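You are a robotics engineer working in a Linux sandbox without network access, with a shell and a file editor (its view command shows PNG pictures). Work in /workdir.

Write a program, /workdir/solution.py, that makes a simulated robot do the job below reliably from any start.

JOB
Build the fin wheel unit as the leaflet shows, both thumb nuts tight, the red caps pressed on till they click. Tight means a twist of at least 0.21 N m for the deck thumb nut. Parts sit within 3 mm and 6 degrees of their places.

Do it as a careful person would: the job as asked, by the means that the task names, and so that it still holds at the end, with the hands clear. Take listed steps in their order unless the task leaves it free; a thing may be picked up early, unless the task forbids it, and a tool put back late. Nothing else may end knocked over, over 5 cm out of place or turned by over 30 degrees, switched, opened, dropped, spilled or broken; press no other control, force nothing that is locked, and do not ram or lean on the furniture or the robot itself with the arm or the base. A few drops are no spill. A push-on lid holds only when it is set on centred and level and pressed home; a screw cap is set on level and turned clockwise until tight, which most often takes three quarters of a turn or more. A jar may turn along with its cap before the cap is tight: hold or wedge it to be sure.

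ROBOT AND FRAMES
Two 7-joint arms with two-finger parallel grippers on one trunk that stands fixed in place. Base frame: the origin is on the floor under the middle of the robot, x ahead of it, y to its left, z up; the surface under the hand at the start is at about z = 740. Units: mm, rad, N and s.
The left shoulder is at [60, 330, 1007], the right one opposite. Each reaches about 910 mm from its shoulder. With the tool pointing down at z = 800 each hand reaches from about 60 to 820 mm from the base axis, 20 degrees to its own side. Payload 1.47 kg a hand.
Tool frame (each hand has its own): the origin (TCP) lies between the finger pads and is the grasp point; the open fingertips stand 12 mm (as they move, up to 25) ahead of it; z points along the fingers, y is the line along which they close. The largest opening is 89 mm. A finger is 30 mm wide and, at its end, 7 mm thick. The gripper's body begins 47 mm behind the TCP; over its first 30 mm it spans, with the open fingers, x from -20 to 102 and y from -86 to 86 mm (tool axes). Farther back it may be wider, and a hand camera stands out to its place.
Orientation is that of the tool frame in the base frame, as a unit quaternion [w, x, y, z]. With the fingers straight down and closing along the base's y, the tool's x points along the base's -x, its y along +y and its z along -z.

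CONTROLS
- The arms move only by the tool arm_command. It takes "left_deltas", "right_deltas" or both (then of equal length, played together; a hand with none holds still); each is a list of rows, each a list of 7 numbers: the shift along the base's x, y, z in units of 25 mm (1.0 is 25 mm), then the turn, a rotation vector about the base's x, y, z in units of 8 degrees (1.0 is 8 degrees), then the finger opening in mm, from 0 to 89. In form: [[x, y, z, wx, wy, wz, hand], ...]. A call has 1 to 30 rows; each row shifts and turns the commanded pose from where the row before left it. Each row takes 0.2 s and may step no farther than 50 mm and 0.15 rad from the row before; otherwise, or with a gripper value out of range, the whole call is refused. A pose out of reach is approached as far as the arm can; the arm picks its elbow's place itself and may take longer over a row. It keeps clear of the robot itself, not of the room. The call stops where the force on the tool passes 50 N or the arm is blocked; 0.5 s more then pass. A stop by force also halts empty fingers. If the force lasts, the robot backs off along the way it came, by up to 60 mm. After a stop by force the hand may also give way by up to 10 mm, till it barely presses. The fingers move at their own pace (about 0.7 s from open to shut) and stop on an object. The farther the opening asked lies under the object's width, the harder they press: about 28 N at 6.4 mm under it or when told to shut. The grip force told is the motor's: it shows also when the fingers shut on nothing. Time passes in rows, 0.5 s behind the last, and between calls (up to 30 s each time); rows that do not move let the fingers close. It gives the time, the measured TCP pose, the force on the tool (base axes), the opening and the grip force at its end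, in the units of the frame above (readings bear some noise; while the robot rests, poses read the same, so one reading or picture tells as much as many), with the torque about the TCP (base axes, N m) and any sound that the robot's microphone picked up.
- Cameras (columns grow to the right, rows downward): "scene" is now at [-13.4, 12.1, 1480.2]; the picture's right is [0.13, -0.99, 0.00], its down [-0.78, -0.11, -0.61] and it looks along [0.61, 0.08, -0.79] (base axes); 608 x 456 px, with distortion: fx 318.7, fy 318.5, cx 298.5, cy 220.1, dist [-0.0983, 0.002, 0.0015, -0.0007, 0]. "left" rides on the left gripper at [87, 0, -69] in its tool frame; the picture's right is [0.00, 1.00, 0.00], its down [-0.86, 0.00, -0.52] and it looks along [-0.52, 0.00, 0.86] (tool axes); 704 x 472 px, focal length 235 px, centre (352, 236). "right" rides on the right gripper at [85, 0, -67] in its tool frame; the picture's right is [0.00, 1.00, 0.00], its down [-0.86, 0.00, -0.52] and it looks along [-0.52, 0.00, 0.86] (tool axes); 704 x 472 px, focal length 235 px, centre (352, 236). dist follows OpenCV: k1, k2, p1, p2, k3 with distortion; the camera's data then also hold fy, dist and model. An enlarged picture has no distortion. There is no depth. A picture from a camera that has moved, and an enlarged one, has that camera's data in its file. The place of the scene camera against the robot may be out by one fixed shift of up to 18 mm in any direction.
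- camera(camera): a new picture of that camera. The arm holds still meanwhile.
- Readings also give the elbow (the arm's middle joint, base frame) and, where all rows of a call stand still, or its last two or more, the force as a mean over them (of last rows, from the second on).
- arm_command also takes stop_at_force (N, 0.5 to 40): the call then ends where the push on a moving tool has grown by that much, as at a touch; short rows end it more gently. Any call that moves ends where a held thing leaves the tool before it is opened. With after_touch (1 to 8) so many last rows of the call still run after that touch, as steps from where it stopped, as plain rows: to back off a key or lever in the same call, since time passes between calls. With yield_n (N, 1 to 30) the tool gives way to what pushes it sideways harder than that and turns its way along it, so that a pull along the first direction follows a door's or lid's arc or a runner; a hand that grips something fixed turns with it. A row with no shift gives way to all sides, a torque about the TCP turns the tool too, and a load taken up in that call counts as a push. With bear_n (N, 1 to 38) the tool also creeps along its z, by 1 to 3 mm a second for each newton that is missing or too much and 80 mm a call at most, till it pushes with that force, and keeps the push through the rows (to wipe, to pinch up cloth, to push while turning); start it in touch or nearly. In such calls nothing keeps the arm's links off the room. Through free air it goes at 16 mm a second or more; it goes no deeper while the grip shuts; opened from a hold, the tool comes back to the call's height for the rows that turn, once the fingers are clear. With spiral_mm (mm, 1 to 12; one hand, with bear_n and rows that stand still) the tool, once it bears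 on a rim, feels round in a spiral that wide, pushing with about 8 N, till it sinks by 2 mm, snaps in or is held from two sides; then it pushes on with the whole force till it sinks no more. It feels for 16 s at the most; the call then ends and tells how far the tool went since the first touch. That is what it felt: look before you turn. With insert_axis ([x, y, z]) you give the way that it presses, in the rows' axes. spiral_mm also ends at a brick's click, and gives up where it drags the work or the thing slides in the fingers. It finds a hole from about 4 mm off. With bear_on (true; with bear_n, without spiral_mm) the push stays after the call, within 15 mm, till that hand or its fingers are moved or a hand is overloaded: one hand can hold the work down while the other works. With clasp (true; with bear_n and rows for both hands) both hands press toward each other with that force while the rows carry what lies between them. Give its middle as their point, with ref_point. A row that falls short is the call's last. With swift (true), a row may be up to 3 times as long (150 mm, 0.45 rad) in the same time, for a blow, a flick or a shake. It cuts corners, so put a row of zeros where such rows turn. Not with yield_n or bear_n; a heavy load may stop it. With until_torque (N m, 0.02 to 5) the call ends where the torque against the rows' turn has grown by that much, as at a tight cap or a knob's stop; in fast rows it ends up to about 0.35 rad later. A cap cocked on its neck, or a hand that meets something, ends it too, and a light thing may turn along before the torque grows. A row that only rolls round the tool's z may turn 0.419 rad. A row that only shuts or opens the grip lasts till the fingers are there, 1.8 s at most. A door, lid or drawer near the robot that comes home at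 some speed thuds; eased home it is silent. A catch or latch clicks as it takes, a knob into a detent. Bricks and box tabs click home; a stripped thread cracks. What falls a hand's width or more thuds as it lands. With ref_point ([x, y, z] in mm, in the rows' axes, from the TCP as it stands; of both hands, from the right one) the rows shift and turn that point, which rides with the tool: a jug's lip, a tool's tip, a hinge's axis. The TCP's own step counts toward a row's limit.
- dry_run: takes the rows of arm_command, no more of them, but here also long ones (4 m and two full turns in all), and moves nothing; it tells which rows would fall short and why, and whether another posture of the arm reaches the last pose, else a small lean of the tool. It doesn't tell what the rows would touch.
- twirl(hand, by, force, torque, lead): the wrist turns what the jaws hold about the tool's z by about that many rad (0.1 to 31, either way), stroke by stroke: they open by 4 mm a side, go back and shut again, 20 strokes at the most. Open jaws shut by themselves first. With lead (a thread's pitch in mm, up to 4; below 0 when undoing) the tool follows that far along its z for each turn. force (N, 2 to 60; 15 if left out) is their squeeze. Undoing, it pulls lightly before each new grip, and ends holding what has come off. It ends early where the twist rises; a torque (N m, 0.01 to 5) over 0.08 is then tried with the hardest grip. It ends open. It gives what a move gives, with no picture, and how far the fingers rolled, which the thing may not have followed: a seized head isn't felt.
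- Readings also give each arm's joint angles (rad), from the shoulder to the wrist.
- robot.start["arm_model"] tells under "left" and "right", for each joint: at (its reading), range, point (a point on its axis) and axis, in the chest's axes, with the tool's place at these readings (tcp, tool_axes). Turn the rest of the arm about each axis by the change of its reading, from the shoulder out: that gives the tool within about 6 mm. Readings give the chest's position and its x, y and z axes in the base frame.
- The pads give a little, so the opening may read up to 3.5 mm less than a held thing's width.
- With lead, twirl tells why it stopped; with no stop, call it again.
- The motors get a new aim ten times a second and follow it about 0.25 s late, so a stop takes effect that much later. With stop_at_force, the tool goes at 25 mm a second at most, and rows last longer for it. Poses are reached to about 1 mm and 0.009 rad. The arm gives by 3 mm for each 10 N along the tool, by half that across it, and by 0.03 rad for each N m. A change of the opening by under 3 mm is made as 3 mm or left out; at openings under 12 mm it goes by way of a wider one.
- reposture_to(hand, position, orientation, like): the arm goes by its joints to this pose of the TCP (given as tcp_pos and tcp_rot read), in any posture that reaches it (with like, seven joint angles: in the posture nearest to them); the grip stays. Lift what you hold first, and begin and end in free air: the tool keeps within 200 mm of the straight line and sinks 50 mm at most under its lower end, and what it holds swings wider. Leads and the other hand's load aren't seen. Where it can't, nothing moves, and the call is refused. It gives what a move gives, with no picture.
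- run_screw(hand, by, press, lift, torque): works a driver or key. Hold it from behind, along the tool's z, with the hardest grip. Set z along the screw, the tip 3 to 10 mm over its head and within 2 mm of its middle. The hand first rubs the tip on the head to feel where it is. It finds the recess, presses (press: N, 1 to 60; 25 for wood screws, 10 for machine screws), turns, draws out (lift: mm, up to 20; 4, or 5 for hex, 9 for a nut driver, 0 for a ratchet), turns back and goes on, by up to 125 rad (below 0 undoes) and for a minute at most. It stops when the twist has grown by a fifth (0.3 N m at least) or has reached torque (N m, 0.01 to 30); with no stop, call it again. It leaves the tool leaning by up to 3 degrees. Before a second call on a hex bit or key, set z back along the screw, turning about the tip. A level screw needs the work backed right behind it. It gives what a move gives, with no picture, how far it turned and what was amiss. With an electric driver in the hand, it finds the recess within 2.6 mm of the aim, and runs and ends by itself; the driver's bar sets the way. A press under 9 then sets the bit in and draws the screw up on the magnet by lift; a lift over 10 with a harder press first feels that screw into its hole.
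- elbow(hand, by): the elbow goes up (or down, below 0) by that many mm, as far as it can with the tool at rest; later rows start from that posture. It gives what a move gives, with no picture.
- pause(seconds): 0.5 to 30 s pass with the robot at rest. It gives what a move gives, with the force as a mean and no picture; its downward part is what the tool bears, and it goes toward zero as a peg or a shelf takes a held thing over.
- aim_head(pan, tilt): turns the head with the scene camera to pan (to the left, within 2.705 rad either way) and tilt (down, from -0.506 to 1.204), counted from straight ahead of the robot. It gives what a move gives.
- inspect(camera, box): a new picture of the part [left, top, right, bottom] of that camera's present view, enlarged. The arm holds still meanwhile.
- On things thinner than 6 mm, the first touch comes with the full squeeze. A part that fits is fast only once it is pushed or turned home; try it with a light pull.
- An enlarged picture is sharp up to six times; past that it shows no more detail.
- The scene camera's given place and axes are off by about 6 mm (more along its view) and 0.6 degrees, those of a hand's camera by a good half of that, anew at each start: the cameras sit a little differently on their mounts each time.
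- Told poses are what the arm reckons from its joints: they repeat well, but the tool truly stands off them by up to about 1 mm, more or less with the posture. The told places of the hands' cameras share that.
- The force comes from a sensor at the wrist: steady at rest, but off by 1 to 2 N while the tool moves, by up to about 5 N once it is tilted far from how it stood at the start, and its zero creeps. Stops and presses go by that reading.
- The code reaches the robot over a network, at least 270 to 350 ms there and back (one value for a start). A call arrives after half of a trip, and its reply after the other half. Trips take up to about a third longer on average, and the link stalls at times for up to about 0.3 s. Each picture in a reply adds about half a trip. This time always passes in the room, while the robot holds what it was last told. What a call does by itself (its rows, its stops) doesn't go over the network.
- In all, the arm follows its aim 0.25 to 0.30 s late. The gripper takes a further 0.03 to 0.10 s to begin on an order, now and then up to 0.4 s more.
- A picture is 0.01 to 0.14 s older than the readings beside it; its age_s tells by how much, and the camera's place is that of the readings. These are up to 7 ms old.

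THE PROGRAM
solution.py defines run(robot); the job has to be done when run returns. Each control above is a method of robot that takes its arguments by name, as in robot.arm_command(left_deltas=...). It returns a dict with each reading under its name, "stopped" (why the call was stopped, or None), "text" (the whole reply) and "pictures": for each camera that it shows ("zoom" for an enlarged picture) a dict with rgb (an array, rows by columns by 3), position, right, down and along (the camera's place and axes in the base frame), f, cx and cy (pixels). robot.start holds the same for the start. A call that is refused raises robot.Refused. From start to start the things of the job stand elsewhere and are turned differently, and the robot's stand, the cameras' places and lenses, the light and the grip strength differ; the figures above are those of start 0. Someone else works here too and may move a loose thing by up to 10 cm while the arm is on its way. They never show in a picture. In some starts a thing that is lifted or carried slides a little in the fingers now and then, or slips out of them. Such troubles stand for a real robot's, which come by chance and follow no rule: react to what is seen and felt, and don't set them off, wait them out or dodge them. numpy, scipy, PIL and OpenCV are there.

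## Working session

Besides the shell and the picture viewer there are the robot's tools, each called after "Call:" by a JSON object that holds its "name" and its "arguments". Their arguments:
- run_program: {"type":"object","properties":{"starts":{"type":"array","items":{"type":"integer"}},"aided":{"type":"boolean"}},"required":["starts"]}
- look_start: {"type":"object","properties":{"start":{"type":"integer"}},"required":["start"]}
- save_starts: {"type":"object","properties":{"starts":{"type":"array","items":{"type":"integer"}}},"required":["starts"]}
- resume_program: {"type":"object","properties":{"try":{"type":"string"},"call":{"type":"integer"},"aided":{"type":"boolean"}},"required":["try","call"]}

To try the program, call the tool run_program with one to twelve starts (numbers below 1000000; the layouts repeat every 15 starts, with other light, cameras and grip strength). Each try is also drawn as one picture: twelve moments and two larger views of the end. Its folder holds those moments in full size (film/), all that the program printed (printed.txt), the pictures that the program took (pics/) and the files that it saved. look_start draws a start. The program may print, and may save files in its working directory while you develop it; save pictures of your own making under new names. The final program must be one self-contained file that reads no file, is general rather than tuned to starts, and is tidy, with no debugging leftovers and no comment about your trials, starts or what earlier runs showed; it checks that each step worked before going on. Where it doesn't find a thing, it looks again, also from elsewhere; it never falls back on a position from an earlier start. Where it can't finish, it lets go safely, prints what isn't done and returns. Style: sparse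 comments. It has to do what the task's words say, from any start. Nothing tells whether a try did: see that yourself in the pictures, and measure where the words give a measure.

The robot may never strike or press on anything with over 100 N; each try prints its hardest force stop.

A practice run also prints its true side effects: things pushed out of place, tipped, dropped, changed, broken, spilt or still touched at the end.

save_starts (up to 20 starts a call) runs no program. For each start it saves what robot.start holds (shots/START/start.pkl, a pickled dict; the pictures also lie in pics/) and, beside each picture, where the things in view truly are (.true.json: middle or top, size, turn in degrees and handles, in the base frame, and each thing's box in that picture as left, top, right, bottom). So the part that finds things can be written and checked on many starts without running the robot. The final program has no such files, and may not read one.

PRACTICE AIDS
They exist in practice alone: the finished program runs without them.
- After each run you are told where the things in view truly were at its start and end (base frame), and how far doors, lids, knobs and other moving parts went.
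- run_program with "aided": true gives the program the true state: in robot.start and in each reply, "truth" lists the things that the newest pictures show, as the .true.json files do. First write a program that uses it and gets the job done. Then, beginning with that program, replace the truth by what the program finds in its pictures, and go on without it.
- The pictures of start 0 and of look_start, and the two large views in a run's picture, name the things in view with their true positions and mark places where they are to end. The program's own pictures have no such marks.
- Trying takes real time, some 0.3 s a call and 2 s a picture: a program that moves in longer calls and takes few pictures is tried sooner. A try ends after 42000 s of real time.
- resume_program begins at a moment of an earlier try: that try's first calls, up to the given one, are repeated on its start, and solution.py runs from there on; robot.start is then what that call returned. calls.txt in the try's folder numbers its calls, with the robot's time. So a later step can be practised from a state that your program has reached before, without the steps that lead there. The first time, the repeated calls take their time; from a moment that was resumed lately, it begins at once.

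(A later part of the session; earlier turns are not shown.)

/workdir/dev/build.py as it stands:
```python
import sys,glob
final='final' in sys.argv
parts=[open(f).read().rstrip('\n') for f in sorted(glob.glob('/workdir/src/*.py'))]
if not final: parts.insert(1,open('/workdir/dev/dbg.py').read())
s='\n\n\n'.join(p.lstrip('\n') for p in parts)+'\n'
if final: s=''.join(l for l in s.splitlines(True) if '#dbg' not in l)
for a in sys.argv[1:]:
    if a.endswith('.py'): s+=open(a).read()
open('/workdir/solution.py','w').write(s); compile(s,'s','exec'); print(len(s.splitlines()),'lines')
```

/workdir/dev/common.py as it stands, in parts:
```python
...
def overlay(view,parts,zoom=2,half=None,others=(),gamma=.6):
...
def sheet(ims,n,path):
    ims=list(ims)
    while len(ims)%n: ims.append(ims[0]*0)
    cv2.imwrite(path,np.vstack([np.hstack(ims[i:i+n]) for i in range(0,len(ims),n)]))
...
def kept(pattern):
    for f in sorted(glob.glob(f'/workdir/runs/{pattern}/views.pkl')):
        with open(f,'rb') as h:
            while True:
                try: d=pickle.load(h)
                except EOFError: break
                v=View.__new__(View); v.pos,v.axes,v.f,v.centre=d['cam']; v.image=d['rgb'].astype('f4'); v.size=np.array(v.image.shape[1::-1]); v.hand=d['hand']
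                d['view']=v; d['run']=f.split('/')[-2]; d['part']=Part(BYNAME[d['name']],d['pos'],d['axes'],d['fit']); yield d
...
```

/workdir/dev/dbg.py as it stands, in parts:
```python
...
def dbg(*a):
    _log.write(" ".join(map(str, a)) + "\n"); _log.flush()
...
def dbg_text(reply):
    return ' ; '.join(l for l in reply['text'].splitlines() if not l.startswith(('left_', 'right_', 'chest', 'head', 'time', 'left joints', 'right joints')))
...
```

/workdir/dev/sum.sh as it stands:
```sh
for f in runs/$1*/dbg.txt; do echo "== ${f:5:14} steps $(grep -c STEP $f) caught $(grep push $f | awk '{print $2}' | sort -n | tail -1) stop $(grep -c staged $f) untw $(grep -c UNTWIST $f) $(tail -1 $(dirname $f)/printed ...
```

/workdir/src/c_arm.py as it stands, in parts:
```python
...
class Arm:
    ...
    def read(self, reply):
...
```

Call:
{"name": "run_program", "arguments": {"starts": [8,11,12,14,15,16,18,19,20,21], "aided": true}}

```text
start 8: the simulator could not run this start; take another

start 11: the simulator could not run this start; take another

start 12: the program ran to its end; ended at 726 s after 272 calls; force stops 0; side effects: none; picture: runs/022_start12/film.png
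truly, at the start (base frame, mm): drive gear middle [799.0, -324.0, 763.0], turned 65.0 degrees; pulling wheel middle [794.0, -1.0, 747.0], turned 23.0 degrees; drive gear middle [537.0, -473.0, 763.0], turned -56.0 degrees; sealing wheel middle [575.0, -148.0, 747.0], turned -88.0 degrees; drive gear middle [653.0, -263.0, 763.0], turned 170.0 degrees; pulling wheel middle [685.0, -341.0, 747.0], turned 89.0 degrees; drive gear middle [497.0, -227.0, 763.0], turned 16.0 degrees; sealing wheel middle [484.0, -100.0, 747.0], turned 157.0 degrees; idler gear middle [747.0, -416.0, 751.0], turned -93.0 degrees; deck plate middle [644.0, 145.0, 751.0], turned 0.0 degrees; wheel cap middle [652.0, 55.0, 747.0], turned 90.0 degrees; wheel cap middle [559.0, 29.0, 747.0], turned -123.0 degrees; wheel cap middle [557.0, 265.0, 747.0], turned 59.0 degrees; wheel cap middle [776.0, 320.0, 747.0], turned -36.0 degrees; deck thumb nut middle [458.0, -522.0, 755.0], turned 59.0 degrees; deck thumb nut middle [487.0, -391.0, 755.0], turned 143.0 degrees
truly, at the end (base frame, mm): drive gear middle [650.0, -145.0, 783.0], turned 113.0 degrees; pulling wheel middle [794.0, -1.0, 747.0], turned 23.0 degrees; drive gear middle [700.0, -145.0, 783.0], turned 20.0 degrees; sealing wheel middle [575.0, -148.0, 747.0], turned -88.0 degrees; drive gear middle [650.0, -56.0, 783.0], turned 76.0 degrees; pulling wheel middle [685.0, -341.0, 747.0], turned 89.0 degrees; drive gear middle [700.0, -55.0, 783.0], turned 59.0 degrees; sealing wheel middle [484.0, -100.0, 747.0], turned 157.0 degrees; idler gear middle [700.0, -100.0, 771.0], turned -38.0 degrees; deck plate middle [675.0, -100.0, 796.0], turned 90.0 degrees; wheel cap middle [652.0, 55.0, 747.0], turned 90.0 degrees; wheel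 cap middle [559.0, 29.0, 747.0], turned -123.0 degrees; wheel cap middle [557.0, 265.0, 747.0], turned 59.0 degrees; wheel cap middle [776.0, 320.0, 747.0], turned -36.0 degrees; deck thumb nut middle [458.0, -522.0, 755.0], turned 59.0 degrees; deck thumb nut middle [675.0, 10.0, 805.0], turned 176.0 degrees
Looking again: the nut did not come tight
Looking again: the thumb nut is not where it was seen
Looking again: the thumb nut is not where it was seen
Looking again: the thumb nut is not where it was seen
Looking again: the thumb nut is not where it was seen
Looking again: the thumb nut is not where it was seen
Looking again: the thumb nut is not where it was seen
Looking again: the thumb nut is not where it was seen
Stopped: the thumb nut could not be fitted
Not fitted: thumb nut, thumb nut, pulling wheel, pulling wheel, sealing wheel, sealing wheel, wheel cap, wheel cap, wheel cap, wheel cap

start 14: the program ran to its end; ended at 772 s after 293 calls; force stops 0; side effects: none; picture: runs/022_start14/film.png
truly, at the start (base frame, mm): drive gear middle [494.0, -39.0, 763.0], turned 13.0 degrees; pulling wheel middle [468.0, -150.0, 747.0], turned 79.0 degrees; drive gear middle [503.0, -277.0, 763.0], turned 39.0 degrees; sealing wheel middle [498.0, 53.0, 747.0], turned 150.0 degrees; drive gear middle [606.0, -325.0, 763.0], turned -32.0 degrees; pulling wheel middle [569.0, -143.0, 747.0], turned -67.0 degrees; drive gear middle [555.0, -412.0, 763.0], turned -11.0 degrees; sealing wheel middle [585.0, 7.0, 747.0], turned 126.0 degrees; idler gear middle [754.0, -252.0, 751.0], turned -171.0 degrees; deck plate middle [683.0, 150.0, 751.0], turned 3.0 degrees; wheel cap middle [553.0, 308.0, 747.0], turned 126.0 degrees; wheel cap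 middle [739.0, 251.0, 747.0], turned 126.0 degrees; wheel cap middle [651.0, 345.0, 747.0], turned -126.0 degrees; wheel cap middle [466.0, 193.0, 747.0], turned 160.0 degrees; deck thumb nut middle [773.0, -91.0, 755.0], turned 63.0 degrees; deck thumb nut middle [773.0, -384.0, 755.0], turned -110.0 degrees
truly, at the end (base frame, mm): drive gear middle [700.0, -55.0, 783.0], turned 47.0 degrees; pulling wheel middle [468.0, -150.0, 747.0], turned 79.0 degrees; drive gear middle [700.0, -145.0, 783.0], turned 96.0 degrees; sealing wheel middle [498.0, 53.0, 747.0], turned 150.0 degrees; drive gear middle [650.0, -145.0, 783.0], turned -32.0 degrees; pulling wheel middle [569.0, -143.0, 747.0], turned -67.0 degrees; drive gear middle [650.0, -55.0, 783.0], turned -1.0 degrees; sealing wheel middle [585.0, 7.0, 747.0], turned 126.0 degrees; idler gear middle [700.0, -100.0, 771.0], turned -89.0 degrees; deck plate middle [675.0, -101.0, 796.0], turned 90.0 degrees; wheel cap middle [553.0, 308.0, 747.0], turned 126.0 degrees; wheel cap middle [739.0, 251.0, 747.0], turned 126.0 degrees; wheel cap middle [651.0, 345.0, 747.0], turned -126.0 degrees; wheel cap middle [466.0, 193.0, 747.0], turned 160.0 degrees; deck thumb nut middle [773.0, -91.0, 755.0], turned 63.0 degrees; deck thumb nut middle [675.0, 10.0, 805.0], turned -55.0 degrees
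Looking again: the nut did not come tight
Looking again: the thumb nut is not where it was seen
Looking again: the thumb nut is not where it was seen
Looking again: the thumb nut is not where it was seen
Looking again: the thumb nut is not where it was seen
Looking again: the thumb nut is not where it was seen
Looking again: the thumb nut is not where it was seen
Looking again: the thumb nut is not where it was seen
Stopped: the thumb nut could not be fitted
Not fitted: thumb nut, thumb nut, pulling wheel, pulling wheel, sealing wheel, sealing wheel, wheel cap, wheel cap, wheel cap, wheel cap

start 15: the simulator could not run this start; take another

start 16: the program ran to its end; ended at 1253 s after 454 calls; force stops 0; side effects: none; picture: runs/022_start16/film.png
truly, at the start (base frame, mm): drive gear middle [608.0, -272.0, 763.0], turned 79.0 degrees; pulling wheel middle [700.0, -296.0, 747.0], turned -100.0 degrees; drive gear middle [497.0, -512.0, 763.0], turned 165.0 degrees; sealing wheel middle [502.0, 239.0, 747.0], turned 84.0 degrees; drive gear middle [767.0, -36.0, 763.0], turned 118.0 degrees; pulling wheel middle [554.0, -179.0, 747.0], turned -34.0 degrees; drive gear middle [819.0, -349.0, 763.0], turned 32.0 degrees; sealing wheel middle [481.0, 21.0, 747.0], turned 4.0 degrees; idler gear middle [472.0, -269.0, 751.0], turned 99.0 degrees; deck plate middle [665.0, 139.0, 751.0], turned -1.0 degrees; wheel cap middle [520.0, 361.0, 747.0], turned -63.0 degrees; wheel cap middle [602.0, 312.0, 747.0], turned 138.0 degrees; wheel cap middle [716.0, 373.0, 747.0], turned 81.0 degrees; wheel cap middle [835.0, 220.0, 747.0], turned -106.0 degrees; deck thumb nut middle [755.0, -167.0, 755.0], turned -24.0 degrees;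 deck thumb nut middle [631.0, -410.0, 755.0], turned -132.0 degrees
truly, at the end (base frame, mm): drive gear middle [700.0, -145.0, 783.0], turned 127.0 degrees; pulling wheel middle [650.0, -55.0, 799.0], turned -63.0 degrees; sealing wheel middle [650.0, -145.0, 799.0], turned 76.0 degrees; drive gear middle [650.0, -145.0, 783.0], turned 135.0 degrees; pulling wheel middle [700.0, -55.0, 799.0], turned -1.0 degrees; drive gear middle [650.0, -55.0, 783.0], turned 57.0 degrees; sealing wheel middle [700.0, -146.0, 799.0], turned -53.0 degrees; idler gear middle [700.0, -100.0, 771.0], turned 142.0 degrees; deck plate middle [675.0, -100.0, 796.0], turned 90.0 degrees; wheel cap middle [700.0, -55.0, 813.0], turned -98.0 degrees; wheel cap middle [700.0, -145.0, 813.0], turned 101.0 degrees; wheel cap middle [650.0, -55.0, 813.0], turned 45.0 degrees; wheel cap middle [650.0, -145.0, 813.0], turned -134.0 degrees; deck thumb nut middle [675.0, -210.0, 805.0], turned -22.0 degrees; deck thumb nut middle [675.0, 10.0, 805.0], turned -100.0 degrees
Looking again: the drive gear is not where it was seen
Looking again: the wheel cap does not go in
The fin wheel unit is built.

start 18: the simulator could not run this start; take another

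start 19: the program ran to its end; ended at 1093 s after 323 calls; force stops 0; side effects: none; picture: runs/022_start19/film.png
truly, at the start (base frame, mm): drive gear middle [505.0, -284.0, 763.0], turned 180.0 degrees; pulling wheel middle [813.0, 105.0, 747.0], turned -77.0 degrees; drive gear middle [570.0, -418.0, 763.0], turned -156.0 degrees; sealing wheel middle [577.0, 147.0, 747.0], turned -82.0 degrees; drive gear middle [704.0, -125.0, 763.0], turned 30.0 degrees; pulling wheel middle [559.0, -13.0, 747.0], turned 46.0 degrees; drive gear middle [687.0, -245.0, 763.0], turned 134.0 degrees; sealing wheel middle [488.0, 241.0, 747.0], turned 95.0 degrees; idler gear middle [477.0, -4.0, 751.0], turned -85.0 degrees; deck plate middle [690.0, 339.0, 751.0], turned 7.0 degrees; wheel cap middle [694.0, 210.0, 747.0], turned -108.0 degrees; wheel cap middle [569.0, 454.0, 747.0], turned -81.0 degrees; wheel cap middle [735.0, 524.0, 747.0], turned 11.0 degrees; wheel cap middle [884.0, 426.0, 747.0], turned 143.0 degrees; deck thumb nut middle [569.0, -249.0, 755.0], turned 89.0 degrees; deck thumb nut middle [585.0, -341.0, 755.0], turned -25.0 degrees
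truly, at the end (base frame, mm): drive gear middle [700.0, 95.0, 783.0], turned -145.0 degrees; pulling wheel middle [813.0, 105.0, 747.0], turned -77.0 degrees; drive gear middle [650.0, 95.0, 783.0], turned -115.0 degrees; sealing wheel middle [577.0, 147.0, 747.0], turned -82.0 degrees; drive gear middle [650.0, 5.0, 783.0], turned 14.0 degrees; pulling wheel middle [559.0, -13.0, 747.0], turned 46.0 degrees; drive gear middle [700.0, 5.0, 783.0], turned 141.0 degrees; sealing wheel middle [488.0, 241.0, 747.0], turned 95.0 degrees; idler gear middle [700.0, 50.0, 771.0], turned -98.0 degrees; deck plate middle [675.0, 49.0, 796.0], turned -90.0 degrees; wheel cap middle [694.0, 210.0, 747.0], turned -108.0 degrees; wheel cap middle [569.0, 454.0, 747.0], turned -81.0 degrees; wheel cap middle [735.0, 524.0, 747.0], turned 11.0 degrees; wheel cap middle [884.0, 426.0, 747.0], turned 143.0 degrees; deck thumb nut middle [675.0, 160.0, 805.0], turned 145.0 degrees; deck thumb nut middle [675.0, -60.0, 805.0], turned -9.0 degrees
Looking again: the nut did not come tight
Looking again: the thumb nut is not where it was seen
Looking again: the thumb nut is not where it was seen
Looking again: the nut did not come tight
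Looking again: the thumb nut is not where it was seen
Looking again: the thumb nut is not where it was seen
Looking again: the thumb nut is not where it was seen
Looking again: the thumb nut is not where it was seen
Stopped: the thumb nut could not be fitted
Not fitted: thumb nut, pulling wheel, pulling wheel, sealing wheel, sealing wheel, wheel cap, wheel cap, wheel cap, wheel cap

start 20: the program ran to its end; ended at 802 s after 269 calls; force stops 0; side effects: none; picture: runs/022_start20/film.png
truly, at the start (base frame, mm): drive gear middle [650.0, -221.0, 763.0], turned -104.0 degrees; pulling wheel middle [473.0, 6.0, 747.0], turned -68.0 degrees; drive gear middle [634.0, -347.0, 763.0], turned 94.0 degrees; sealing wheel middle [486.0, 113.0, 747.0], turned 115.0 degrees; drive gear middle [494.0, -448.0, 763.0], turned -20.0 degrees; pulling wheel middle [570.0, -233.0, 747.0], turned 167.0 degrees; drive gear middle [581.0, -131.0, 763.0], turned 50.0 degrees; sealing wheel middle [585.0, 371.0, 747.0], turned 70.0 degrees; idler gear middle [754.0, -389.0, 751.0], turned 53.0 degrees; deck plate middle [686.0, 150.0, 751.0], turned -2.0 degrees; wheel cap middle [576.0, 284.0, 747.0], turned -9.0 degrees; wheel cap middle [478.0, 226.0, 747.0], turned -152.0 degrees; wheel cap middle [544.0, -38.0, 747.0], turned 9.0 degrees; wheel cap middle [862.0, 246.0, 747.0], turned 43.0 degrees; deck thumb nut middle [467.0, -167.0, 755.0], turned -30.0 degrees; deck thumb nut middle [809.0, -164.0, 755.0], turned 174.0 degrees
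truly, at the end (base frame, mm): drive gear middle [650.0, -95.0, 783.0], turned -112.0 degrees; pulling wheel middle [473.0, 6.0, 747.0], turned -68.0 degrees; drive gear middle [700.0, -95.0, 783.0], turned 155.0 degrees; sealing wheel middle [486.0, 113.0, 747.0], turned 115.0 degrees; drive gear middle [700.0, -5.0, 783.0], turned 51.0 degrees; pulling wheel middle [570.0, -233.0, 747.0], turned 167.0 degrees; drive gear middle [650.0, -5.0, 783.0], turned 49.0 degrees; sealing wheel middle [585.0, 371.0, 747.0], turned 70.0 degrees; idler gear middle [700.0, -50.0, 771.0], turned 108.0 degrees; deck plate middle [675.0, -51.0, 796.0], turned -90.0 degrees; wheel cap middle [576.0, 284.0, 747.0], turned -9.0 degrees; wheel cap middle [478.0, 226.0, 747.0], turned -152.0 degrees; wheel cap middle [544.0, -38.0, 747.0], turned 9.0 degrees; wheel cap middle [862.0, 246.0, 747.0], turned 43.0 degrees; deck thumb nut middle [675.0, 60.0, 805.0], turned -8.0 degrees; deck thumb nut middle [809.0, -164.0, 755.0], turned 174.0 degrees
Looking again: the nut did not come tight
Looking again: the thumb nut is not where it was seen
Looking again: the thumb nut is not where it was seen
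Looking again: the thumb nut is not where it was seen
Looking again: the thumb nut is not where it was seen
Looking again: the thumb nut is not where it was seen
Looking again: the thumb nut is not where it was seen
Looking again: the thumb nut is not where it was seen
Stopped: the thumb nut could not be fitted
Not fitted: thumb nut, thumb nut, pulling wheel, pulling wheel, sealing wheel, sealing wheel, wheel cap, wheel cap, wheel cap, wheel cap

start 21: the program ran to its end; ended at 722 s after 277 calls; force stops 0; side effects: none; picture: runs/022_start21/film.png
truly, at the start (base frame, mm): drive gear middle [582.0, 58.0, 763.0], turned -11.0 degrees; pulling wheel middle [558.0, -296.0, 747.0], turned -155.0 degrees; drive gear middle [439.0, -255.0, 763.0], turned -92.0 degrees; sealing wheel middle [498.0, 137.0, 747.0], turned -31.0 degrees; drive gear middle [785.0, -295.0, 763.0], turned -82.0 degrees; pulling wheel middle [444.0, 41.0, 747.0], turned 150.0 degrees; drive gear middle [672.0, -238.0, 763.0], turned -100.0 degrees; sealing wheel middle [797.0, 17.0, 747.0], turned -111.0 degrees; idler gear middle [609.0, -435.0, 751.0], turned -32.0 degrees; deck plate middle [662.0, 268.0, 751.0], turned 4.0 degrees; wheel cap middle [792.0, 408.0, 747.0], turned -9.0 degrees; wheel cap middle [581.0, 145.0, 747.0], turned -4.0 degrees; wheel cap middle [675.0, 422.0, 747.0], turned 129.0 degrees; wheel cap middle [844.0, 309.0, 747.0], turned 84.0 degrees; deck thumb nut middle [594.0, -113.0, 755.0], turned -68.0 degrees; deck thumb nut middle [468.0, -338.0, 755.0], turned -26.0 degrees
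truly, at the end (base frame, mm): drive gear middle [650.0, 45.0, 783.0], turned -11.0 degrees; pulling wheel middle [558.0, -296.0, 747.0], turned -155.0 degrees; drive gear middle [700.0, 45.0, 783.0], turned -52.0 degrees; sealing wheel middle [498.0, 137.0, 747.0], turned -31.0 degrees; drive gear middle [650.0, -45.0, 783.0], turned -70.0 degrees; pulling wheel middle [444.0, 41.0, 747.0], turned 150.0 degrees; drive gear middle [700.0, -45.0, 783.0], turned -83.0 degrees; sealing wheel middle [797.0, 17.0, 747.0], turned -111.0 degrees; idler gear middle [700.0, 0.0, 771.0], turned 28.0 degrees; deck plate middle [675.0, 0.0, 796.0], turned -90.0 degrees; wheel cap middle [792.0, 408.0, 747.0], turned -9.0 degrees; wheel cap middle [581.0, 145.0, 747.0], turned -4.0 degrees; wheel cap middle [675.0, 422.0, 747.0], turned 129.0 degrees; wheel cap middle [844.0, 309.0, 747.0], turned 84.0 degrees; deck thumb nut middle [596.0, -45.0, 755.0], turned 54.0 degrees; deck thumb nut middle [675.0, 110.0, 805.0], turned 22.0 degrees
Looking again: the drive gear slipped out
Looking again: the thumb nut slipped out
Looking again: the thumb nut is not where it was seen
Looking again: the thumb nut is not where it was seen
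Looking again: the thumb nut is not where it was seen
Looking again: the thumb nut is not where it was seen
Looking again: the thumb nut is not where it was seen
Looking again: the thumb nut is not where it was seen
Looking again: the thumb nut is not where it was seen
Stopped: the thumb nut could not be fitted
Not fitted: thumb nut, pulling wheel, pulling wheel, sealing wheel, sealing wheel, wheel cap, wheel cap, wheel cap, wheel cap
```

```bash
cd /workdir; ls runs | tail -14 | tr '\n' ' '; grep -A14 "STEP 6 thumb" runs/022_start12/dbg.txt | tail -14 | cut -c1-260; grep -A7 "RETRY the nut" runs/022_start12/dbg.txt | cut -c1-200; grep -h twirl runs/022*/dbg.txt | grep -o "stopped.*" | sed 's/[0-9.]\+/N/g' | cut -c1-200 | sort | uniq -c
```

```text
017_start8 017_start9 018_start11 019_start11 022_start11 022_start12 022_start14 022_start15 022_start16 022_start18 022_start19 022_start20 022_start21 022_start8   sight thumb nut [ 486.51 -390.68  740.  ] 0.0 0.84 | true [ 0.49 -0.32  0.  ] dyaw -0.0 tilt 0 z [740.0, 770.0]
  shut 27.7 [-0.41 -0.42  0.5 ] [-0.1 -0.3  0. ] [-0.3  0.2  0.1]
  held [0.94 0.3  0.94] [0.   0.15 0.  ] 0.94 27.7 | true [-0.03 -0.76 -0.74] dyaw -0.0 tilt 1 z [832.0, 862.0]
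  held [1.43 0.51 1.3 ] [ 0.37 -0.07 -0.  ] 0.93 27.7 | true [-0.36 -1.08 -1.09] dyaw 0.0 tilt 1 z [832.0, 862.0]
  pic 7
  unit [ 0.49 -0.42  0.11] -0.03 0.4 64
  push 0 8.1 [ 0.48 -0.42] [0.2 0.1 1.4]
  twirl [674.8   9.6 834.5] fingers rolled: 18.5 ; strokes: 7
  twirl [675.8  10.8 831.9] fingers rolled: 15.708 ; strokes: 6
  twirl [674.8   9.9 831.1] fingers rolled: 3.613 ; strokes: 4 ; stopped: it turns too hard, or the strokes slip, at about 0.31 N m
RETRY the nut did not come tight
survey whe:559,30 whe:559,266 sea:482,-98 thu:456,-520 sea:572,-146 whe:777,321 pul:682,-338 whe:653,56 pul:793,0 0
  unit [ 0.25 -0.21  0.08] -0.02 0.8 32
  placed [0.52 0.58 5.93] 0.69 | true [-0.39 -0.84 -6.64] dyaw 0.0 tilt 0 z [790.0, 820.0]
RETRY the nut did not come tight
survey whe:559,30 whe:559,266 sea:482,-98 thu:456,-520 sea:572,-146 whe:777,321 pul:682,-338 whe:653,56 pul:793,0 0
  unit [ 0.25 -0.21  0.08] -0.02 0.8 32
  placed [0.52 0.58 5.93] 0.69 | true [-0.39 -0.84 -6.64] dyaw 0.0 tilt 0 z [790.0, 820.0]
  sight thumb nut [679.3    8.32 796.55] 90.1 0.32 | true [-4.3   1.68 -6.55] dyaw 0.0 tilt 0 z [790.0, 820.0]
  pic 8
RETRY the thumb nut is not where it was seen
survey whe:559,30 whe:559,266 sea:482,-98 thu:456,-520 sea:572,-146 whe:777,321 pul:682,-338 whe:653,56 pul:793,0 0
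      7 stopped: it turns too hard, or the strokes slip, at about N N m
      6 stopped: the twist at the wrist rose to the torque asked for
```

```bash
cd /workdir && grep -B3 -A8 "STOP" runs/022_start21/dbg.txt | cut -c1-190; grep -B14 -A3 "RETRY the wheel cap" runs/022_start16/dbg.txt | cut -c1-170; sh dev/sum.sh 022 0
```

```text
  sight drive gear [ 786.84 -295.48  740.  ] -21.4 0.95 | true [-1.84  0.48  0.  ] dyaw -0.6 tilt 0 z [740.0, 786.0]
  shut 21.9 [ 0.34  0.48 -0.07] [0.3 0.6 0.5] [ 0.2  1.  -0.3]
  HEARD heard: thud ; stopped in row 4 (right hand): the held thing left the tool; the commanded pose is now the measured one [ 650.3 -294.8  874.1]
  STOP stopped in row 4 (right hand): the held thing left the tool; the commanded pose is now the measured one [ 650.3 -294.8  874.1]
RETRY the drive gear slipped out
survey dri:678,-357 pul:443,40 whe:581,145 thu:468,-339 pul:558,-297 sea:498,136 whe:674,423 whe:790,409 whe:841,310 thu:593,-113 sea:796,17 dec:662,269 0
  sight drive gear [ 682.72 -359.95  740.  ] -14.0 0.99 | true [-1.72  0.95  0.  ] dyaw 0.0 tilt 0 z [740.0, 786.0]
STEP 4 drive gear right 0 -4 4 -2.7 None
  sight drive gear [ 682.82 -360.04  740.  ] -14.1 0.99 | true [-1.82  1.04  0.  ] dyaw 0.1 tilt 0 z [740.0, 786.0]
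  shut 21.9 [-0.12 -0.06 -0.3 ] [0.7 0.1 0.6] [ 0.2  0.8 -0.3]
  held [-0.43 -0.26 -0.15] [-0.    0.04 -0.1 ] 0.91 21.9 | true [-0.76  0.39  0.25] dyaw 0.2 tilt 0 z [832.0, 878.0]
  held [-0.51 -0.26 -0.19] [-0.    0.07 -0.04] 0.91 21.9 | true [-0.69  0.39  0.29] dyaw 0.2 tilt 0 z [832.0, 878.0]
--
STEP 7 thumb nut left 18 0 -36 -5.2 [540.   0. 740.]
  sight thumb nut [ 594.72 -112.12  740.  ] 0.0 0.95 | true [-0.72 -0.88  0.  ] dyaw -0.0 tilt 0 z [740.0, 770.0]
  shut 27.9 [-0.41  0.02 -0.  ] [-0.3 -0.8 -0.2] [ 0.8  0.8 -0.1]
  STOP stopped in row 5 (left hand): the held thing left the tool; the commanded pose is now the measured one [ 591.1 -111.7  834.2]
RETRY the thumb nut slipped out
survey pul:443,40 whe:581,145 pul:558,-297 sea:498,136 whe:674,423 sea:799,17 whe:790,409 whe:841,310 thu:586,-46 0
  sight thumb nut [597.64 -46.19 740.  ] 0.0 0.4 | true [-1.64  1.19  0.  ] dyaw -0.0 tilt 180 z [740.0, 770.0]
  pic 9
RETRY the thumb nut is not where it was seen
survey pul:443,40 whe:581,145 pul:558,-297 sea:498,136 whe:674,423 sea:799,17 whe:790,409 whe:841,310 thu:586,-45 0
  sight thumb nut [597.45 -46.27 740.  ] 0.0 0.29 | true [-1.45  1.27  0.  ] dyaw -0.0 tilt 180 z [740.0, 770.0]
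  pic 10
  held [-1.03  0.3   2.29] [ 0.27 25.1   0.04] 0.79 26.0 | true [-3.18  1.26 -1.65] dyaw 0.0 tilt 0 z [832.0, 846.0]
  SLID
  pic 15
  unit [ 0.07 -0.03 -0.09] 0.02 0.77 32
  push 0 6.5 [-0.37  0.49] [-0.1 -0.6  0.1]
  push 1 6.5 [-0.27  0.59] [-2.2  0.7  3.9]
  push 2 6.0 [0.43 0.19] [-3.8  1.2  6.9]
  push 3 5.7 [0.43 0.09] [-1.8  0.8  8.8]
  push 4 4.2 [ 1.53 -0.91] [ 0.7 -0.6  8.2]
  push 5 3.9 [ 1.63 -1.11] [ 0.7 -0.7 10.2]
  push 6 3.7 [ 2.13 -1.21] [-0.7 -0.4 12.3]
  push 7 3.7 [ 1.83 -1.31] [-1.2 -0.4 12.3]
  push 8 3.7 [ 1.63 -1.21] [ 0.  -1.  11.9]
  push 9 3.7 [ 1.93 -1.31] [-0.9  0.4 13.6]
RETRY the wheel cap does not go in
survey whe:599,314 whe:712,376 whe:831,222 0
  held [-1.93  0.18 -1.66] [-0.    0.11  0.  ] 0.58 26.0 | true [-0.79 -0.75 -0.69] dyaw 0.0 tilt 1 z [829.0, 843.0]
  held [-2.31 -0.01 -3.19] [-0.07  1.   -0.  ] 0.91 26.0 | true [-0.53 -0.54  0.84] dyaw 0.0 tilt 1 z [829.0, 843.0]
== 022_start11/db steps 8 caught 1 stop 0 untw 1 
== 022_start12/db steps 7 caught 3 stop 0 untw 0 Not fitted: thumb nut, thumb nut, pulling wheel, p
== 022_start14/db steps 8 caught 4 stop 1 untw 0 Not fitted: thumb nut, thumb nut, pulling wheel, p
== 022_start15/db steps 7 caught 4 stop 0 untw 0 Looking again: the thumb nut is not where it was s
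== 022_start16/db steps 19 caught 9 stop 2 untw 0 The fin wheel unit is built.
== 022_start18/db steps 7 caught 0 stop 0 untw 0 Looking again: the thumb nut is not where it was s
== 022_start19/db steps 9 caught 3 stop 1 untw 0 Not fitted: thumb nut, pulling wheel, pulling whee
== 022_start20/db steps 7 caught 0 stop 0 untw 0 Not fitted: thumb nut, thumb nut, pulling wheel, p
== 022_start21/db steps 10 caught 0 stop 1 untw 0 Not fitted: thumb nut, pulling wheel, pulling whee
== 022_start8/dbg steps 8 caught 3 stop 0 untw 0 Looking again: the thumb nut is not where it was s
```

```bash
cd /workdir && for s in 8 11 15 18; do echo "== $s"; ls runs/022_start$s | tr '\n' ' ' | cut -c1-100; echo; tail -2 runs/022_start$s/calls.txt; tail -2 runs/022_start$s/dbg.txt | cut -c1-140; stat -c %y runs/022_start$s/dbg.txt; done; stat -c '%y %n' runs/022*/printed.txt; grep -h twirl runs/0{15,17,22}*/dbg.txt | grep -o "stopped.*" | sort | uniq -c; nproc; free -g | head -2
```

```text
== 8
dbg.txt pics printed.txt solution.py v001.jpg v002.jpg v003.jpg v004.jpg v005.jpg v006.jpg v007.jpg 

  pic 8
RETRY the thumb nut is not where it was seen
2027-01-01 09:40:24.919182412 +0000
== 11
dbg.txt pics printed.txt solution.py v001.jpg v002.jpg v003.jpg v004.jpg v005.jpg v006.jpg v007.jpg 

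  sight thumb nut [ 517.07 -289.67  740.  ] 0.0 0.95 | true [-0.07 -0.33  0.  ] dyaw 0.0 tilt 0 z [740.0, 770.0]
  shut 28.1 [ 0.43 -0.13 -0.3 ] [-0.2 -0.5  0.7] [ 0.1  0.3 -0. ]
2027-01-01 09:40:33.007505808 +0000
== 15
dbg.txt pics printed.txt solution.py v001.jpg v002.jpg v003.jpg v004.jpg v005.jpg v006.jpg v007.jpg 

  pic 9
RETRY the thumb nut is not where it was seen
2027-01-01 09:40:32.438824901 +0000
== 18
dbg.txt pics printed.txt solution.py v001.jpg v002.jpg v003.jpg v004.jpg v005.jpg v006.jpg v007.jpg 

  placed [0.62 0.04 5.09] 0.75 | true [-0.28 -0.42 -5.09] dyaw -0.0 tilt 0 z [790.0, 820.0]
  sight thumb nut [679.09 209.67 795.47] 90.0 0.53 | true [-4.09  0.33 -5.47] dyaw 0.0 tilt 0 z [790.0, 820.0]
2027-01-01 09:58:18.899233755 +0000
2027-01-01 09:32:19.342133441 +0000 runs/022_start11/printed.txt
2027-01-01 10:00:56.703241299 +0000 runs/022_start12/printed.txt
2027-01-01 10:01:25.139242658 +0000 runs/022_start14/printed.txt
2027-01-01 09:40:32.438824901 +0000 runs/022_start15/printed.txt
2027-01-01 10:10:52.143269764 +0000 runs/022_start16/printed.txt
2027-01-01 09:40:21.146018933 +0000 runs/022_start18/printed.txt
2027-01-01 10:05:57.971255701 +0000 runs/022_start19/printed.txt
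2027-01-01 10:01:31.215242949 +0000 runs/022_start20/printed.txt
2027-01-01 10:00:40.395240519 +0000 runs/022_start21/printed.txt
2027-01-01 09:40:24.919182412 +0000 runs/022_start8/printed.txt
      1 stopped: it turns too hard, or the strokes slip, at about 0.23 N m
      1 stopped: it turns too hard, or the strokes slip, at about 0.24 N m
      2 stopped: it turns too hard, or the strokes slip, at about 0.26 N m
      3 stopped: it turns too hard, or the strokes slip, at about 0.28 N m
      1 stopped: it turns too hard, or the strokes slip, at about 0.29 N m
      1 stopped: it turns too hard, or the strokes slip, at about 0.30 N m
      1 stopped: it turns too hard, or the strokes slip, at about 0.31 N m
     25 stopped: the twist at the wrist rose to the torque asked for
2
               total        used        free      shared  buff/cache   available
Mem:               3           0           3           0           0           3tail: cannot open 'runs/022_start8/calls.txt' for reading: No such file or directory
tail: cannot open 'runs/022_start11/calls.txt' for reading: No such file or directory
tail: cannot open 'runs/022_start15/calls.txt' for reading: No such file or directory
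tail: cannot open 'runs/022_start18/calls.txt' for reading: No such file or directory
```

```bash
cd /workdir && cat > dev/t18.py <<'E'
exec(open('/workdir/dev/common.py').read())
out=[]
for pat in ('022_start12','022_start14','022_start20'):
    D=[d for d in kept(pat) if d['name']=='thumb nut' and d['tag']=='placed']
    out.append(overlay(D[0]['view'],[D[0]['part']],2,40))
D=[d for d in kept('022_start21') if d['name']=='thumb nut' and d['tag']=='sight']
out.append(overlay(D[-1]['view'],[D[-1]['part']],2,40))
sheet(out,4,'/workdir/dev/o.png')
E
python3 dev/t18.py
```

```text
(no output)
```

View /workdir/dev/o.png

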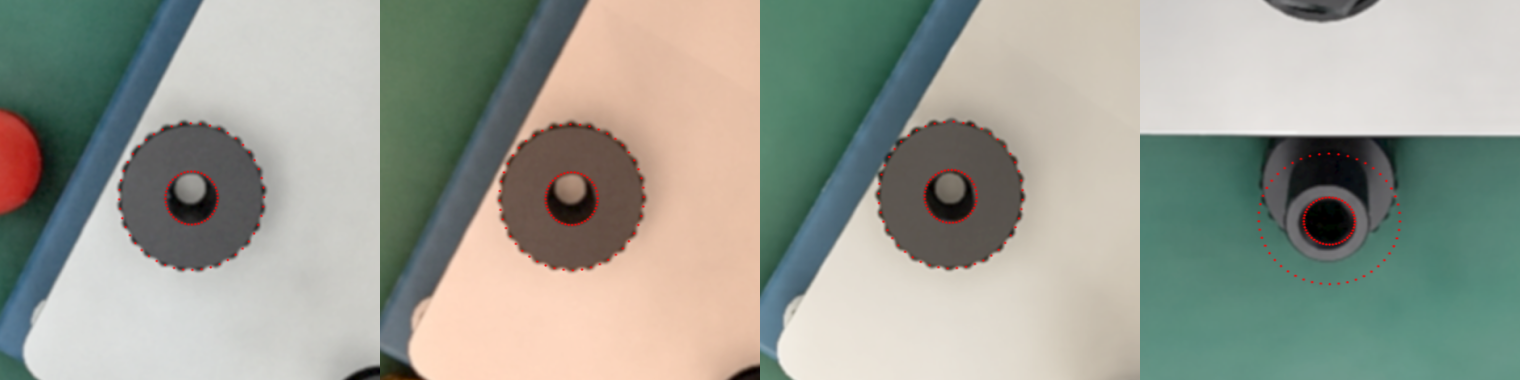

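```bash
cd /workdir && grep twirl runs/022*/dbg.txt | cut -c10-160 | grep -B2 "too hard" | sed 's/dbg.txt//; s/it turns too hard, or the strokes slip, at about//' | grep stopped; grep -n twirl runs/022_start19/calls.txt runs/022_start20/calls.txt runs/022_start14/calls.txt | tr '\n' ' '; cat dev/x_nut.py
```

```text
start12/:  twirl [674.8   9.9 831.1] fingers rolled: 3.613 ; strokes: 4 ; stopped:  0.31 N m
start14/:  twirl [674.6   9.6 830.5] fingers rolled: 3.63 ; strokes: 4 ; stopped:  0.28 N m
start15/:  twirl [675.3 209.8 830.4] fingers rolled: 3.648 ; strokes: 4 ; stopped:  0.23 N m
start18/:  twirl [675.4 209.8 829. ] fingers rolled: 3.648 ; strokes: 4 ; stopped:  0.28 N m
start19/:  twirl [675.1 -59.9 830. ] fingers rolled: 3.63 ; strokes: 4 ; stopped:  0.26 N m
start19/:  twirl [674.8 -59.9 834.2] fingers rolled: 7.051 ; strokes: 7 ; stopped:  0.30 N m
start20/:  twirl [675.4  60.3 829.1] fingers rolled: 3.194 ; strokes: 4 ; stopped:  0.29 N m
runs/022_start19/calls.txt:189:189 455.7 s twirl runs/022_start19/calls.txt:190:190 516.4 s twirl runs/022_start19/calls.txt:191:191 550.9 s twirl runs/022_start19/calls.txt:214:214 696.5 s twirl runs/022_start19/calls.txt:215:215 757.1 s twirl runs/022_start19/calls.txt:216:216 793.3 s twirl runs/022_start19/calls.txt:264:264 948.8 s twirl runs/022_start20/calls.txt:165:165 389.6 s twirl runs/022_start20/calls.txt:166:166 450.8 s twirl runs/022_start20/calls.txt:167:167 514.0 s twirl runs/022_start20/calls.txt:168:168 550.5 s twirl runs/022_start14/calls.txt:190:190 432.6 s twirl runs/022_start14/calls.txt:191:191 492.9 s twirl runs/022_start14/calls.txt:192:192 528.4 s twirl 
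def run(robot):
    def show(tag,r): dbg(tag,r['left_tcp_pos'],r['left_ft_torque'],r['left_gripper_width'],r['left_gripper_force'],round(r['left_joint angles'][6],3),dbg_text(r))
    dbg(sorted(robot.start.keys()))
    r=robot.twirl(hand='left',by=31,force=15,torque=.35,lead=1.25); show('tw',r); dbg(sorted(k for k in r if not k.startswith(('left_','right_'))))
    r=robot.twirl(hand='left',by=3,force=15,torque=.35,lead=1.25); show('tw',r)
    r=robot.arm_command(left_deltas=[[0]*7]); show('shut',r)
    for k in range(14):
        r=robot.arm_command(left_deltas=[[0,0,0,0,0,-.25,0]]); show('turn',r)
```

```bash
cd /workdir && cat > dev/x_nut.py <<'E'


def run(robot):
    s = robot.start
    side = min(('left', 'right'), key=lambda k: abs(s[k + '_tcp_pos'][0] - 675))
    def show(tag, r): dbg(tag, np.array(r[side + '_tcp_pos']), np.array(r[side + '_ft_force']), np.array(r[side + '_ft_torque']), r[side + '_gripper_width'], r[side + '_gripper_force'], round(r[side + '_joint angles'][6], 3), dbg_text(r)[:150])
    def go(rows, **k): return robot.arm_command(**{side + '_deltas': rows}, **k)
    show('start', s)
    show('shut', go([[0] * 7]))
    for k in range(9):
        show('turn', go([[0, 0, 0, 0, 0, -.25, 0]]))
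    show('fast', go([[0, 0, 0, 0, 0, -1, 0]] * 3))
    show('open', go([[0] * 6 + [38]]))
    show('back', go([[0, 0, 0, 0, 0, 1, 38]] * 6))
    show('shut', go([[0] * 7]))
    show('until', go([[0, 0, 0, 0, 0, -.25, 0]] * 20, until_torque=0.33))
    show('open', go([[0] * 6 + [38]]))
    for f in (15, 60):
        show('tw', robot.twirl(hand=side, by=6, force=f, torque=.33, lead=1.25))
    show('tw', robot.twirl(hand=side, by=6, force=15, torque=.25, lead=1.25))
E
python3 dev/build.py dev/x_nut.py
```

```text
1408 lines
```

Call:
{"name": "resume_program", "arguments": {"try": "runs/022_start19", "call": 216}}

```text
start 19: the program ran to its end; ended at 936 s after 19 calls; force stops 0; side effects: none; picture: runs/023_start19/film.png
truly, at the start (base frame, mm): drive gear middle [505.0, -284.0, 763.0], turned 180.0 degrees; pulling wheel middle [813.0, 105.0, 747.0], turned -77.0 degrees; drive gear middle [570.0, -418.0, 763.0], turned -156.0 degrees; sealing wheel middle [577.0, 147.0, 747.0], turned -82.0 degrees; drive gear middle [704.0, -125.0, 763.0], turned 30.0 degrees; pulling wheel middle [559.0, -13.0, 747.0], turned 46.0 degrees; drive gear middle [687.0, -245.0, 763.0], turned 134.0 degrees; sealing wheel middle [488.0, 241.0, 747.0], turned 95.0 degrees; idler gear middle [477.0, -4.0, 751.0], turned -85.0 degrees; deck plate middle [690.0, 339.0, 751.0], turned 7.0 degrees; wheel cap middle [694.0, 210.0, 747.0], turned -108.0 degrees; wheel cap middle [569.0, 454.0, 747.0], turned -81.0 degrees; wheel cap middle [735.0, 524.0, 747.0], turned 11.0 degrees; wheel cap middle [884.0, 426.0, 747.0], turned 143.0 degrees; deck thumb nut middle [569.0, -249.0, 755.0], turned 89.0 degrees; deck thumb nut middle [585.0, -341.0,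 755.0], turned -25.0 degrees
truly, at the end (base frame, mm): drive gear middle [700.0, 95.0, 783.0], turned -145.0 degrees; pulling wheel middle [813.0, 105.0, 747.0], turned -77.0 degrees; drive gear middle [650.0, 95.0, 783.0], turned -115.0 degrees; sealing wheel middle [577.0, 147.0, 747.0], turned -82.0 degrees; drive gear middle [650.0, 5.0, 783.0], turned 14.0 degrees; pulling wheel middle [559.0, -13.0, 747.0], turned 46.0 degrees; drive gear middle [700.0, 5.0, 783.0], turned 141.0 degrees; sealing wheel middle [488.0, 241.0, 747.0], turned 95.0 degrees; idler gear middle [700.0, 50.0, 771.0], turned -98.0 degrees; deck plate middle [675.0, 49.0, 796.0], turned -90.0 degrees; wheel cap middle [694.0, 210.0, 747.0], turned -108.0 degrees; wheel cap middle [569.0, 454.0, 747.0], turned -81.0 degrees; wheel cap middle [735.0, 524.0, 747.0], turned 11.0 degrees; wheel cap middle [884.0, 426.0, 747.0], turned 143.0 degrees; deck thumb nut middle [675.0, 160.0, 805.0], turned 145.0 degrees; deck thumb nut middle [675.0, -60.0, 805.0], turned -12.0 degrees
```

```bash
cd /workdir && cat $(ls -d runs/* | tail -1)/dbg.txt | cut -c1-220
```

```text
start [674.8 -60.  830. ] [0.4 0.  0.4] [0.02 0.07 0.03] 41.6 0.0 0.661 fingers rolled: 3.63 ; strokes: 4 ; stopped: it turns too hard, or the strokes slip, at about 0.26 N m
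shut [674.8 -60.  830.1] [0.5 0.2 0.4] [-0.09  0.11  0.09] 28.2 22.5 0.661 
turn [674.8 -60.  830.1] [ 0.8 -0.3  0.4] [0.09 0.11 0.19] 28.2 22.9 0.689 
turn [674.8 -60.  830. ] [ 0.8 -0.2  0.3] [0.07 0.1  0.19] 28.2 22.9 0.721 
turn [674.8 -60.  830. ] [ 0.8 -0.1  0.3] [0.03 0.11 0.17] 27.5 23.0 0.75 
turn [674.9 -60.  830. ] [1.2 0.2 0.3] [0.01 0.12 0.17] 27.5 22.6 0.784 
turn [674.8 -60.  830. ] [ 0.3 -0.4  0.3] [0.08 0.09 0.18] 27.5 22.8 0.812 
turn [674.8 -60.  830. ] [ 0.6 -0.4  0.4] [0.04 0.1  0.22] 27.5 22.8 0.848 
turn [674.8 -60.  830. ] [ 1.1 -0.1  0.3] [0.04 0.1  0.19] 27.5 22.5 0.88 
turn [674.8 -60.  829.9] [ 0.9 -0.3  0.4] [0.1  0.06 0.2 ] 28.2 22.9 0.913 
turn [674.8 -60.  829.9] [ 1.4 -0.1  0.3] [0.11 0.06 0.17] 28.2 23.0 0.944 
fast [675.1 -60.3 829.9] [ 1.3 -0.6  0.3] [0.1  0.04 0.15] 27.5 23.0 1.333 
open [675.  -59.8 830.1] [ 0.4 -0.2  0.4] [0.05 0.06 0.03] 37.8 0.1 1.342 
back [674.5 -59.5 830.5] [0.4 0.  0.4] [0.01 0.07 0.04] 37.8 0.1 0.569 
shut [674.8 -59.9 830.3] [ 0.5 -0.2  0.3] [0.02 0.08 0.1 ] 27.5 23.0 0.571 
until [675.  -60.1 830.2] [ 0.  -0.6  0.3] [0.02 0.06 0.17] 28.2 22.0 1.204 
open [675.  -60.1 830.3] [ 0.4 -0.1  0.3] [0.04 0.07 0.03] 37.8 0.1 1.206 
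tw [675.3 -60.5 829.7] [ 0.5 -0.1  0.3] [0.03 0.08 0.03] 41.9 0.0 0.942 fingers rolled: 6.004 ; strokes: 6
tw [675.2 -60.4 829.5] [ 0.6 -0.2  0.2] [0.03 0.09 0.03] 41.6 0.2 0.681 fingers rolled: 6.004 ; strokes: 4
tw [674.9 -60.4 829. ] [ 0.6 -0.2  0.3] [0.06 0.1  0.03] 41.9 0.0 0.405 fingers rolled: 6.004 ; strokes: 6
```

```bash
cd /workdir && cat > dev/x_nut.py <<'E'


def run(robot):
    s = robot.start
    side = min(('left', 'right'), key=lambda k: abs(s[k + '_tcp_pos'][0] - 675))
    def yaw():
        t = robot.inspect(camera=side, box=[200, 150, 500, 400])['truth']
        return [(x['yaw'], x['centre'][2]) for x in t if 'nut' in x['name'] and abs(x['centre'][1] + 60) < 9]
    def show(tag, r, y=True): dbg(tag, np.array(r[side + '_tcp_pos']), np.array(r[side + '_ft_force']), np.array(r[side + '_ft_torque']), r[side + '_gripper_width'], r[side + '_gripper_force'], round(r[side + '_joint angles'][6], 3), y and yaw(), dbg_text(r)[:110])
    def go(rows, **k): return robot.arm_command(**{side + '_deltas': rows}, **k)
    show('start', s)
    for tq in (.15, .19, .22, .25, .28):
        go([[0] * 7])
        r = go([[0, 0, 0, 0, 0, -.25, 0]] * 8, until_torque=tq); show('until%.2f' % tq, r)
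        go([[0] * 6 + [38]])
        go([[0, 0, 0, 0, 0, np.degrees(r[side + '_joint angles'][6] - s[side + '_joint angles'][6]) / 32, 38]] * 4)
    go([[0, 0, .5, 0, 0, 0, 38]] * 2)
    go([[0, 0, 0, 0, 0, 0, 14]])
    show('touch', go([[0, 0, -.08, 0, 0, 0, 14]] * 12, stop_at_force=5))
    show('bear', go([[0, 0, 0, 0, 0, 0, 14]] * 15, bear_n=30))
    for k in range(3):
        show('turn', go([[0, 0, 0, 0, 0, -.25, 14]] * 5, bear_n=30))
    show('turn', go([[0, 0, 0, 0, 0, -.25, 14]] * 10, bear_n=30, until_torque=.3))
    show('up', go([[0, 0, .5, 0, 0, 0, 14]] * 3))
E
python3 dev/build.py dev/x_nut.py
```

```text
1412 lines
```

Call:
{"name": "resume_program", "arguments": {"try": "runs/022_start19", "call": 216, "aided": true}}

```text
start 19: the program ran to its end; ended at 862 s after 42 calls; force stops 0; side effects: none; picture: runs/024_start19/film.png
truly, at the start (base frame, mm): drive gear middle [505.0, -284.0, 763.0], turned 180.0 degrees; pulling wheel middle [813.0, 105.0, 747.0], turned -77.0 degrees; drive gear middle [570.0, -418.0, 763.0], turned -156.0 degrees; sealing wheel middle [577.0, 147.0, 747.0], turned -82.0 degrees; drive gear middle [704.0, -125.0, 763.0], turned 30.0 degrees; pulling wheel middle [559.0, -13.0, 747.0], turned 46.0 degrees; drive gear middle [687.0, -245.0, 763.0], turned 134.0 degrees; sealing wheel middle [488.0, 241.0, 747.0], turned 95.0 degrees; idler gear middle [477.0, -4.0, 751.0], turned -85.0 degrees; deck plate middle [690.0, 339.0, 751.0], turned 7.0 degrees; wheel cap middle [694.0, 210.0, 747.0], turned -108.0 degrees; wheel cap middle [569.0, 454.0, 747.0], turned -81.0 degrees; wheel cap middle [735.0, 524.0, 747.0], turned 11.0 degrees; wheel cap middle [884.0, 426.0, 747.0], turned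 143.0 degrees; deck thumb nut middle [569.0, -249.0, 755.0], turned 89.0 degrees; deck thumb nut middle [585.0, -341.0, 755.0], turned -25.0 degrees
truly, at the end (base frame, mm): drive gear middle [700.0, 95.0, 783.0], turned -145.0 degrees; pulling wheel middle [813.0, 105.0, 747.0], turned -77.0 degrees; drive gear middle [650.0, 95.0, 783.0], turned -115.0 degrees; sealing wheel middle [577.0, 147.0, 747.0], turned -82.0 degrees; drive gear middle [650.0, 5.0, 783.0], turned 14.0 degrees; pulling wheel middle [559.0, -13.0, 747.0], turned 46.0 degrees; drive gear middle [700.0, 5.0, 783.0], turned 141.0 degrees; sealing wheel middle [488.0, 241.0, 747.0], turned 95.0 degrees; deck plate middle [675.0, 49.0, 796.0], turned -90.0 degrees; wheel cap middle [694.0, 210.0, 747.0], turned -108.0 degrees; wheel cap middle [569.0, 454.0, 747.0], turned -81.0 degrees; wheel cap middle [735.0, 524.0, 747.0], turned 11.0 degrees; wheel cap middle [884.0, 426.0, 747.0], turned 143.0 degrees; deck thumb nut middle [675.0, 160.0, 805.0], turned 145.0 degrees; deck thumb nut middle [675.0, -60.0, 805.0], turned -15.0 degrees; leaflet middle [966.0, 50.0, 873.0], turned -87.0 degrees
```

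```bash
cd /workdir && cat $(ls -d runs/* | tail -1)/dbg.txt | cut -c1-220
```

```text
start [674.8 -60.  830. ] [0.4 0.  0.4] [0.02 0.07 0.03] 41.6 0.0 0.661 [(-8.0, 805.0)] fingers rolled: 3.63 ; strokes: 4 ; stopped: it turns too hard, or the strokes slip, at about 0.26 N m
until0.15 [675.1 -60.1 830. ] [1.1 0.2 0.4] [0.05 0.11 0.06] 27.5 22.9 0.803 [(-8.0, 805.0)] stopped in row 6 (right hand): the torque grew by the amount asked; the commanded pose is now the measured one
until0.19 [674.9 -60.1 829.9] [ 0.3 -0.5  0.5] [0.02 0.08 0.16] 28.2 22.6 0.922 [(-9.0, 805.0)] 
until0.22 [674.7 -60.  829.7] [ 0.  -0.4  0.8] [-0.01  0.1   0.16] 28.2 22.8 0.935 [(-9.0, 805.0)] 
until0.25 [674.5 -59.9 830.3] [ 0.4 -0.3  0.5] [0.04 0.08 0.19] 28.2 22.9 0.942 [(-9.0, 805.0)] 
until0.28 [674.6 -59.9 829.7] [ 0.6 -0.1  0.3] [0.01 0.09 0.19] 28.2 23.2 0.939 [(-9.0, 805.0)] 
touch [675.3 -60.  845.6] [ 0.3 -0.6  1.3] [0.02 0.11 0.03] 13.4 0.1 0.695 [(-9.0, 805.0)] stopped in row 8 (right hand): the force on the tool changed by as much as was asked; the commanded pose now l
bear [677.1 -56.9 845.1] [-9.6 -2.1 30.2] [-0.25  0.51 -0.02] 14.4 1.0 0.696 [(-9.0, 805.0)] 
turn [678.9 -57.5 845.5] [-4.2 -2.1 29.6] [-0.18  0.64  0.06] 14.4 1.3 0.853 [(-11.0, 805.0)] 
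turn [680.3 -59.5 845.2] [-4.3 -4.2 30.8] [-0.18  0.66  0.1 ] 14.7 3.0 1.012 [(-12.0, 805.0)] 
turn [680.9 -61.9 845.2] [-3.2 -6.2 30.9] [-0.15  0.65  0.16] 14.7 3.4 1.168 [(-14.0, 805.0)] 
turn [681.4 -65.9 845.5] [ -3.7 -10.1  30.5] [-0.17  0.63  0.21] 15.4 3.5 1.484 [(-15.0, 805.0)] 
up [675.1 -60.1 858.1] [0.5 0.  0.7] [0.02 0.08 0.02] 13.4 0.1 1.499 [(-15.0, 805.0)] 
```

```bash
cd /workdir && cat > dev/x_nut.py <<'E'


def run(robot):
    s = robot.start
    side = min(('left', 'right'), key=lambda k: abs(s[k + '_tcp_pos'][0] - 675))
    def yaw():
        t = robot.inspect(camera=side, box=[300, 200, 400, 300])['truth']
        return [x['yaw'] for x in t if 'nut' in x['name'] and abs(x['centre'][1] + 60) < 9]
    def show(tag, r, y=True): dbg(tag, r[side + '_tcp_pos'][2], np.array(r[side + '_ft_torque'])[2], r[side + '_gripper_width'], r[side + '_gripper_force'], round(np.degrees(r[side + '_joint angles'][6]), 1), y and yaw(), dbg_text(r)[:110])
    def go(rows, **k): return robot.arm_command(**{side + '_deltas': rows}, **k)
    show('start', s)
    for stroke in range(3):
        go([[0, 0, 0, 0, 0, 1, 40]] * 8)
        show('shut', go([[0] * 7]))
        for k in range(16):
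            r = go([[0, 0, 0, 0, 0, -1, 0]]); show('turn', r)
        go([[0] * 6 + [40]])
        go([[0, 0, 0, 0, 0, 1, 40]] * 8)
        if r[side + '_ft_torque'][2] > .14: break
E
python3 dev/build.py dev/x_nut.py
```

```text
1407 lines
```

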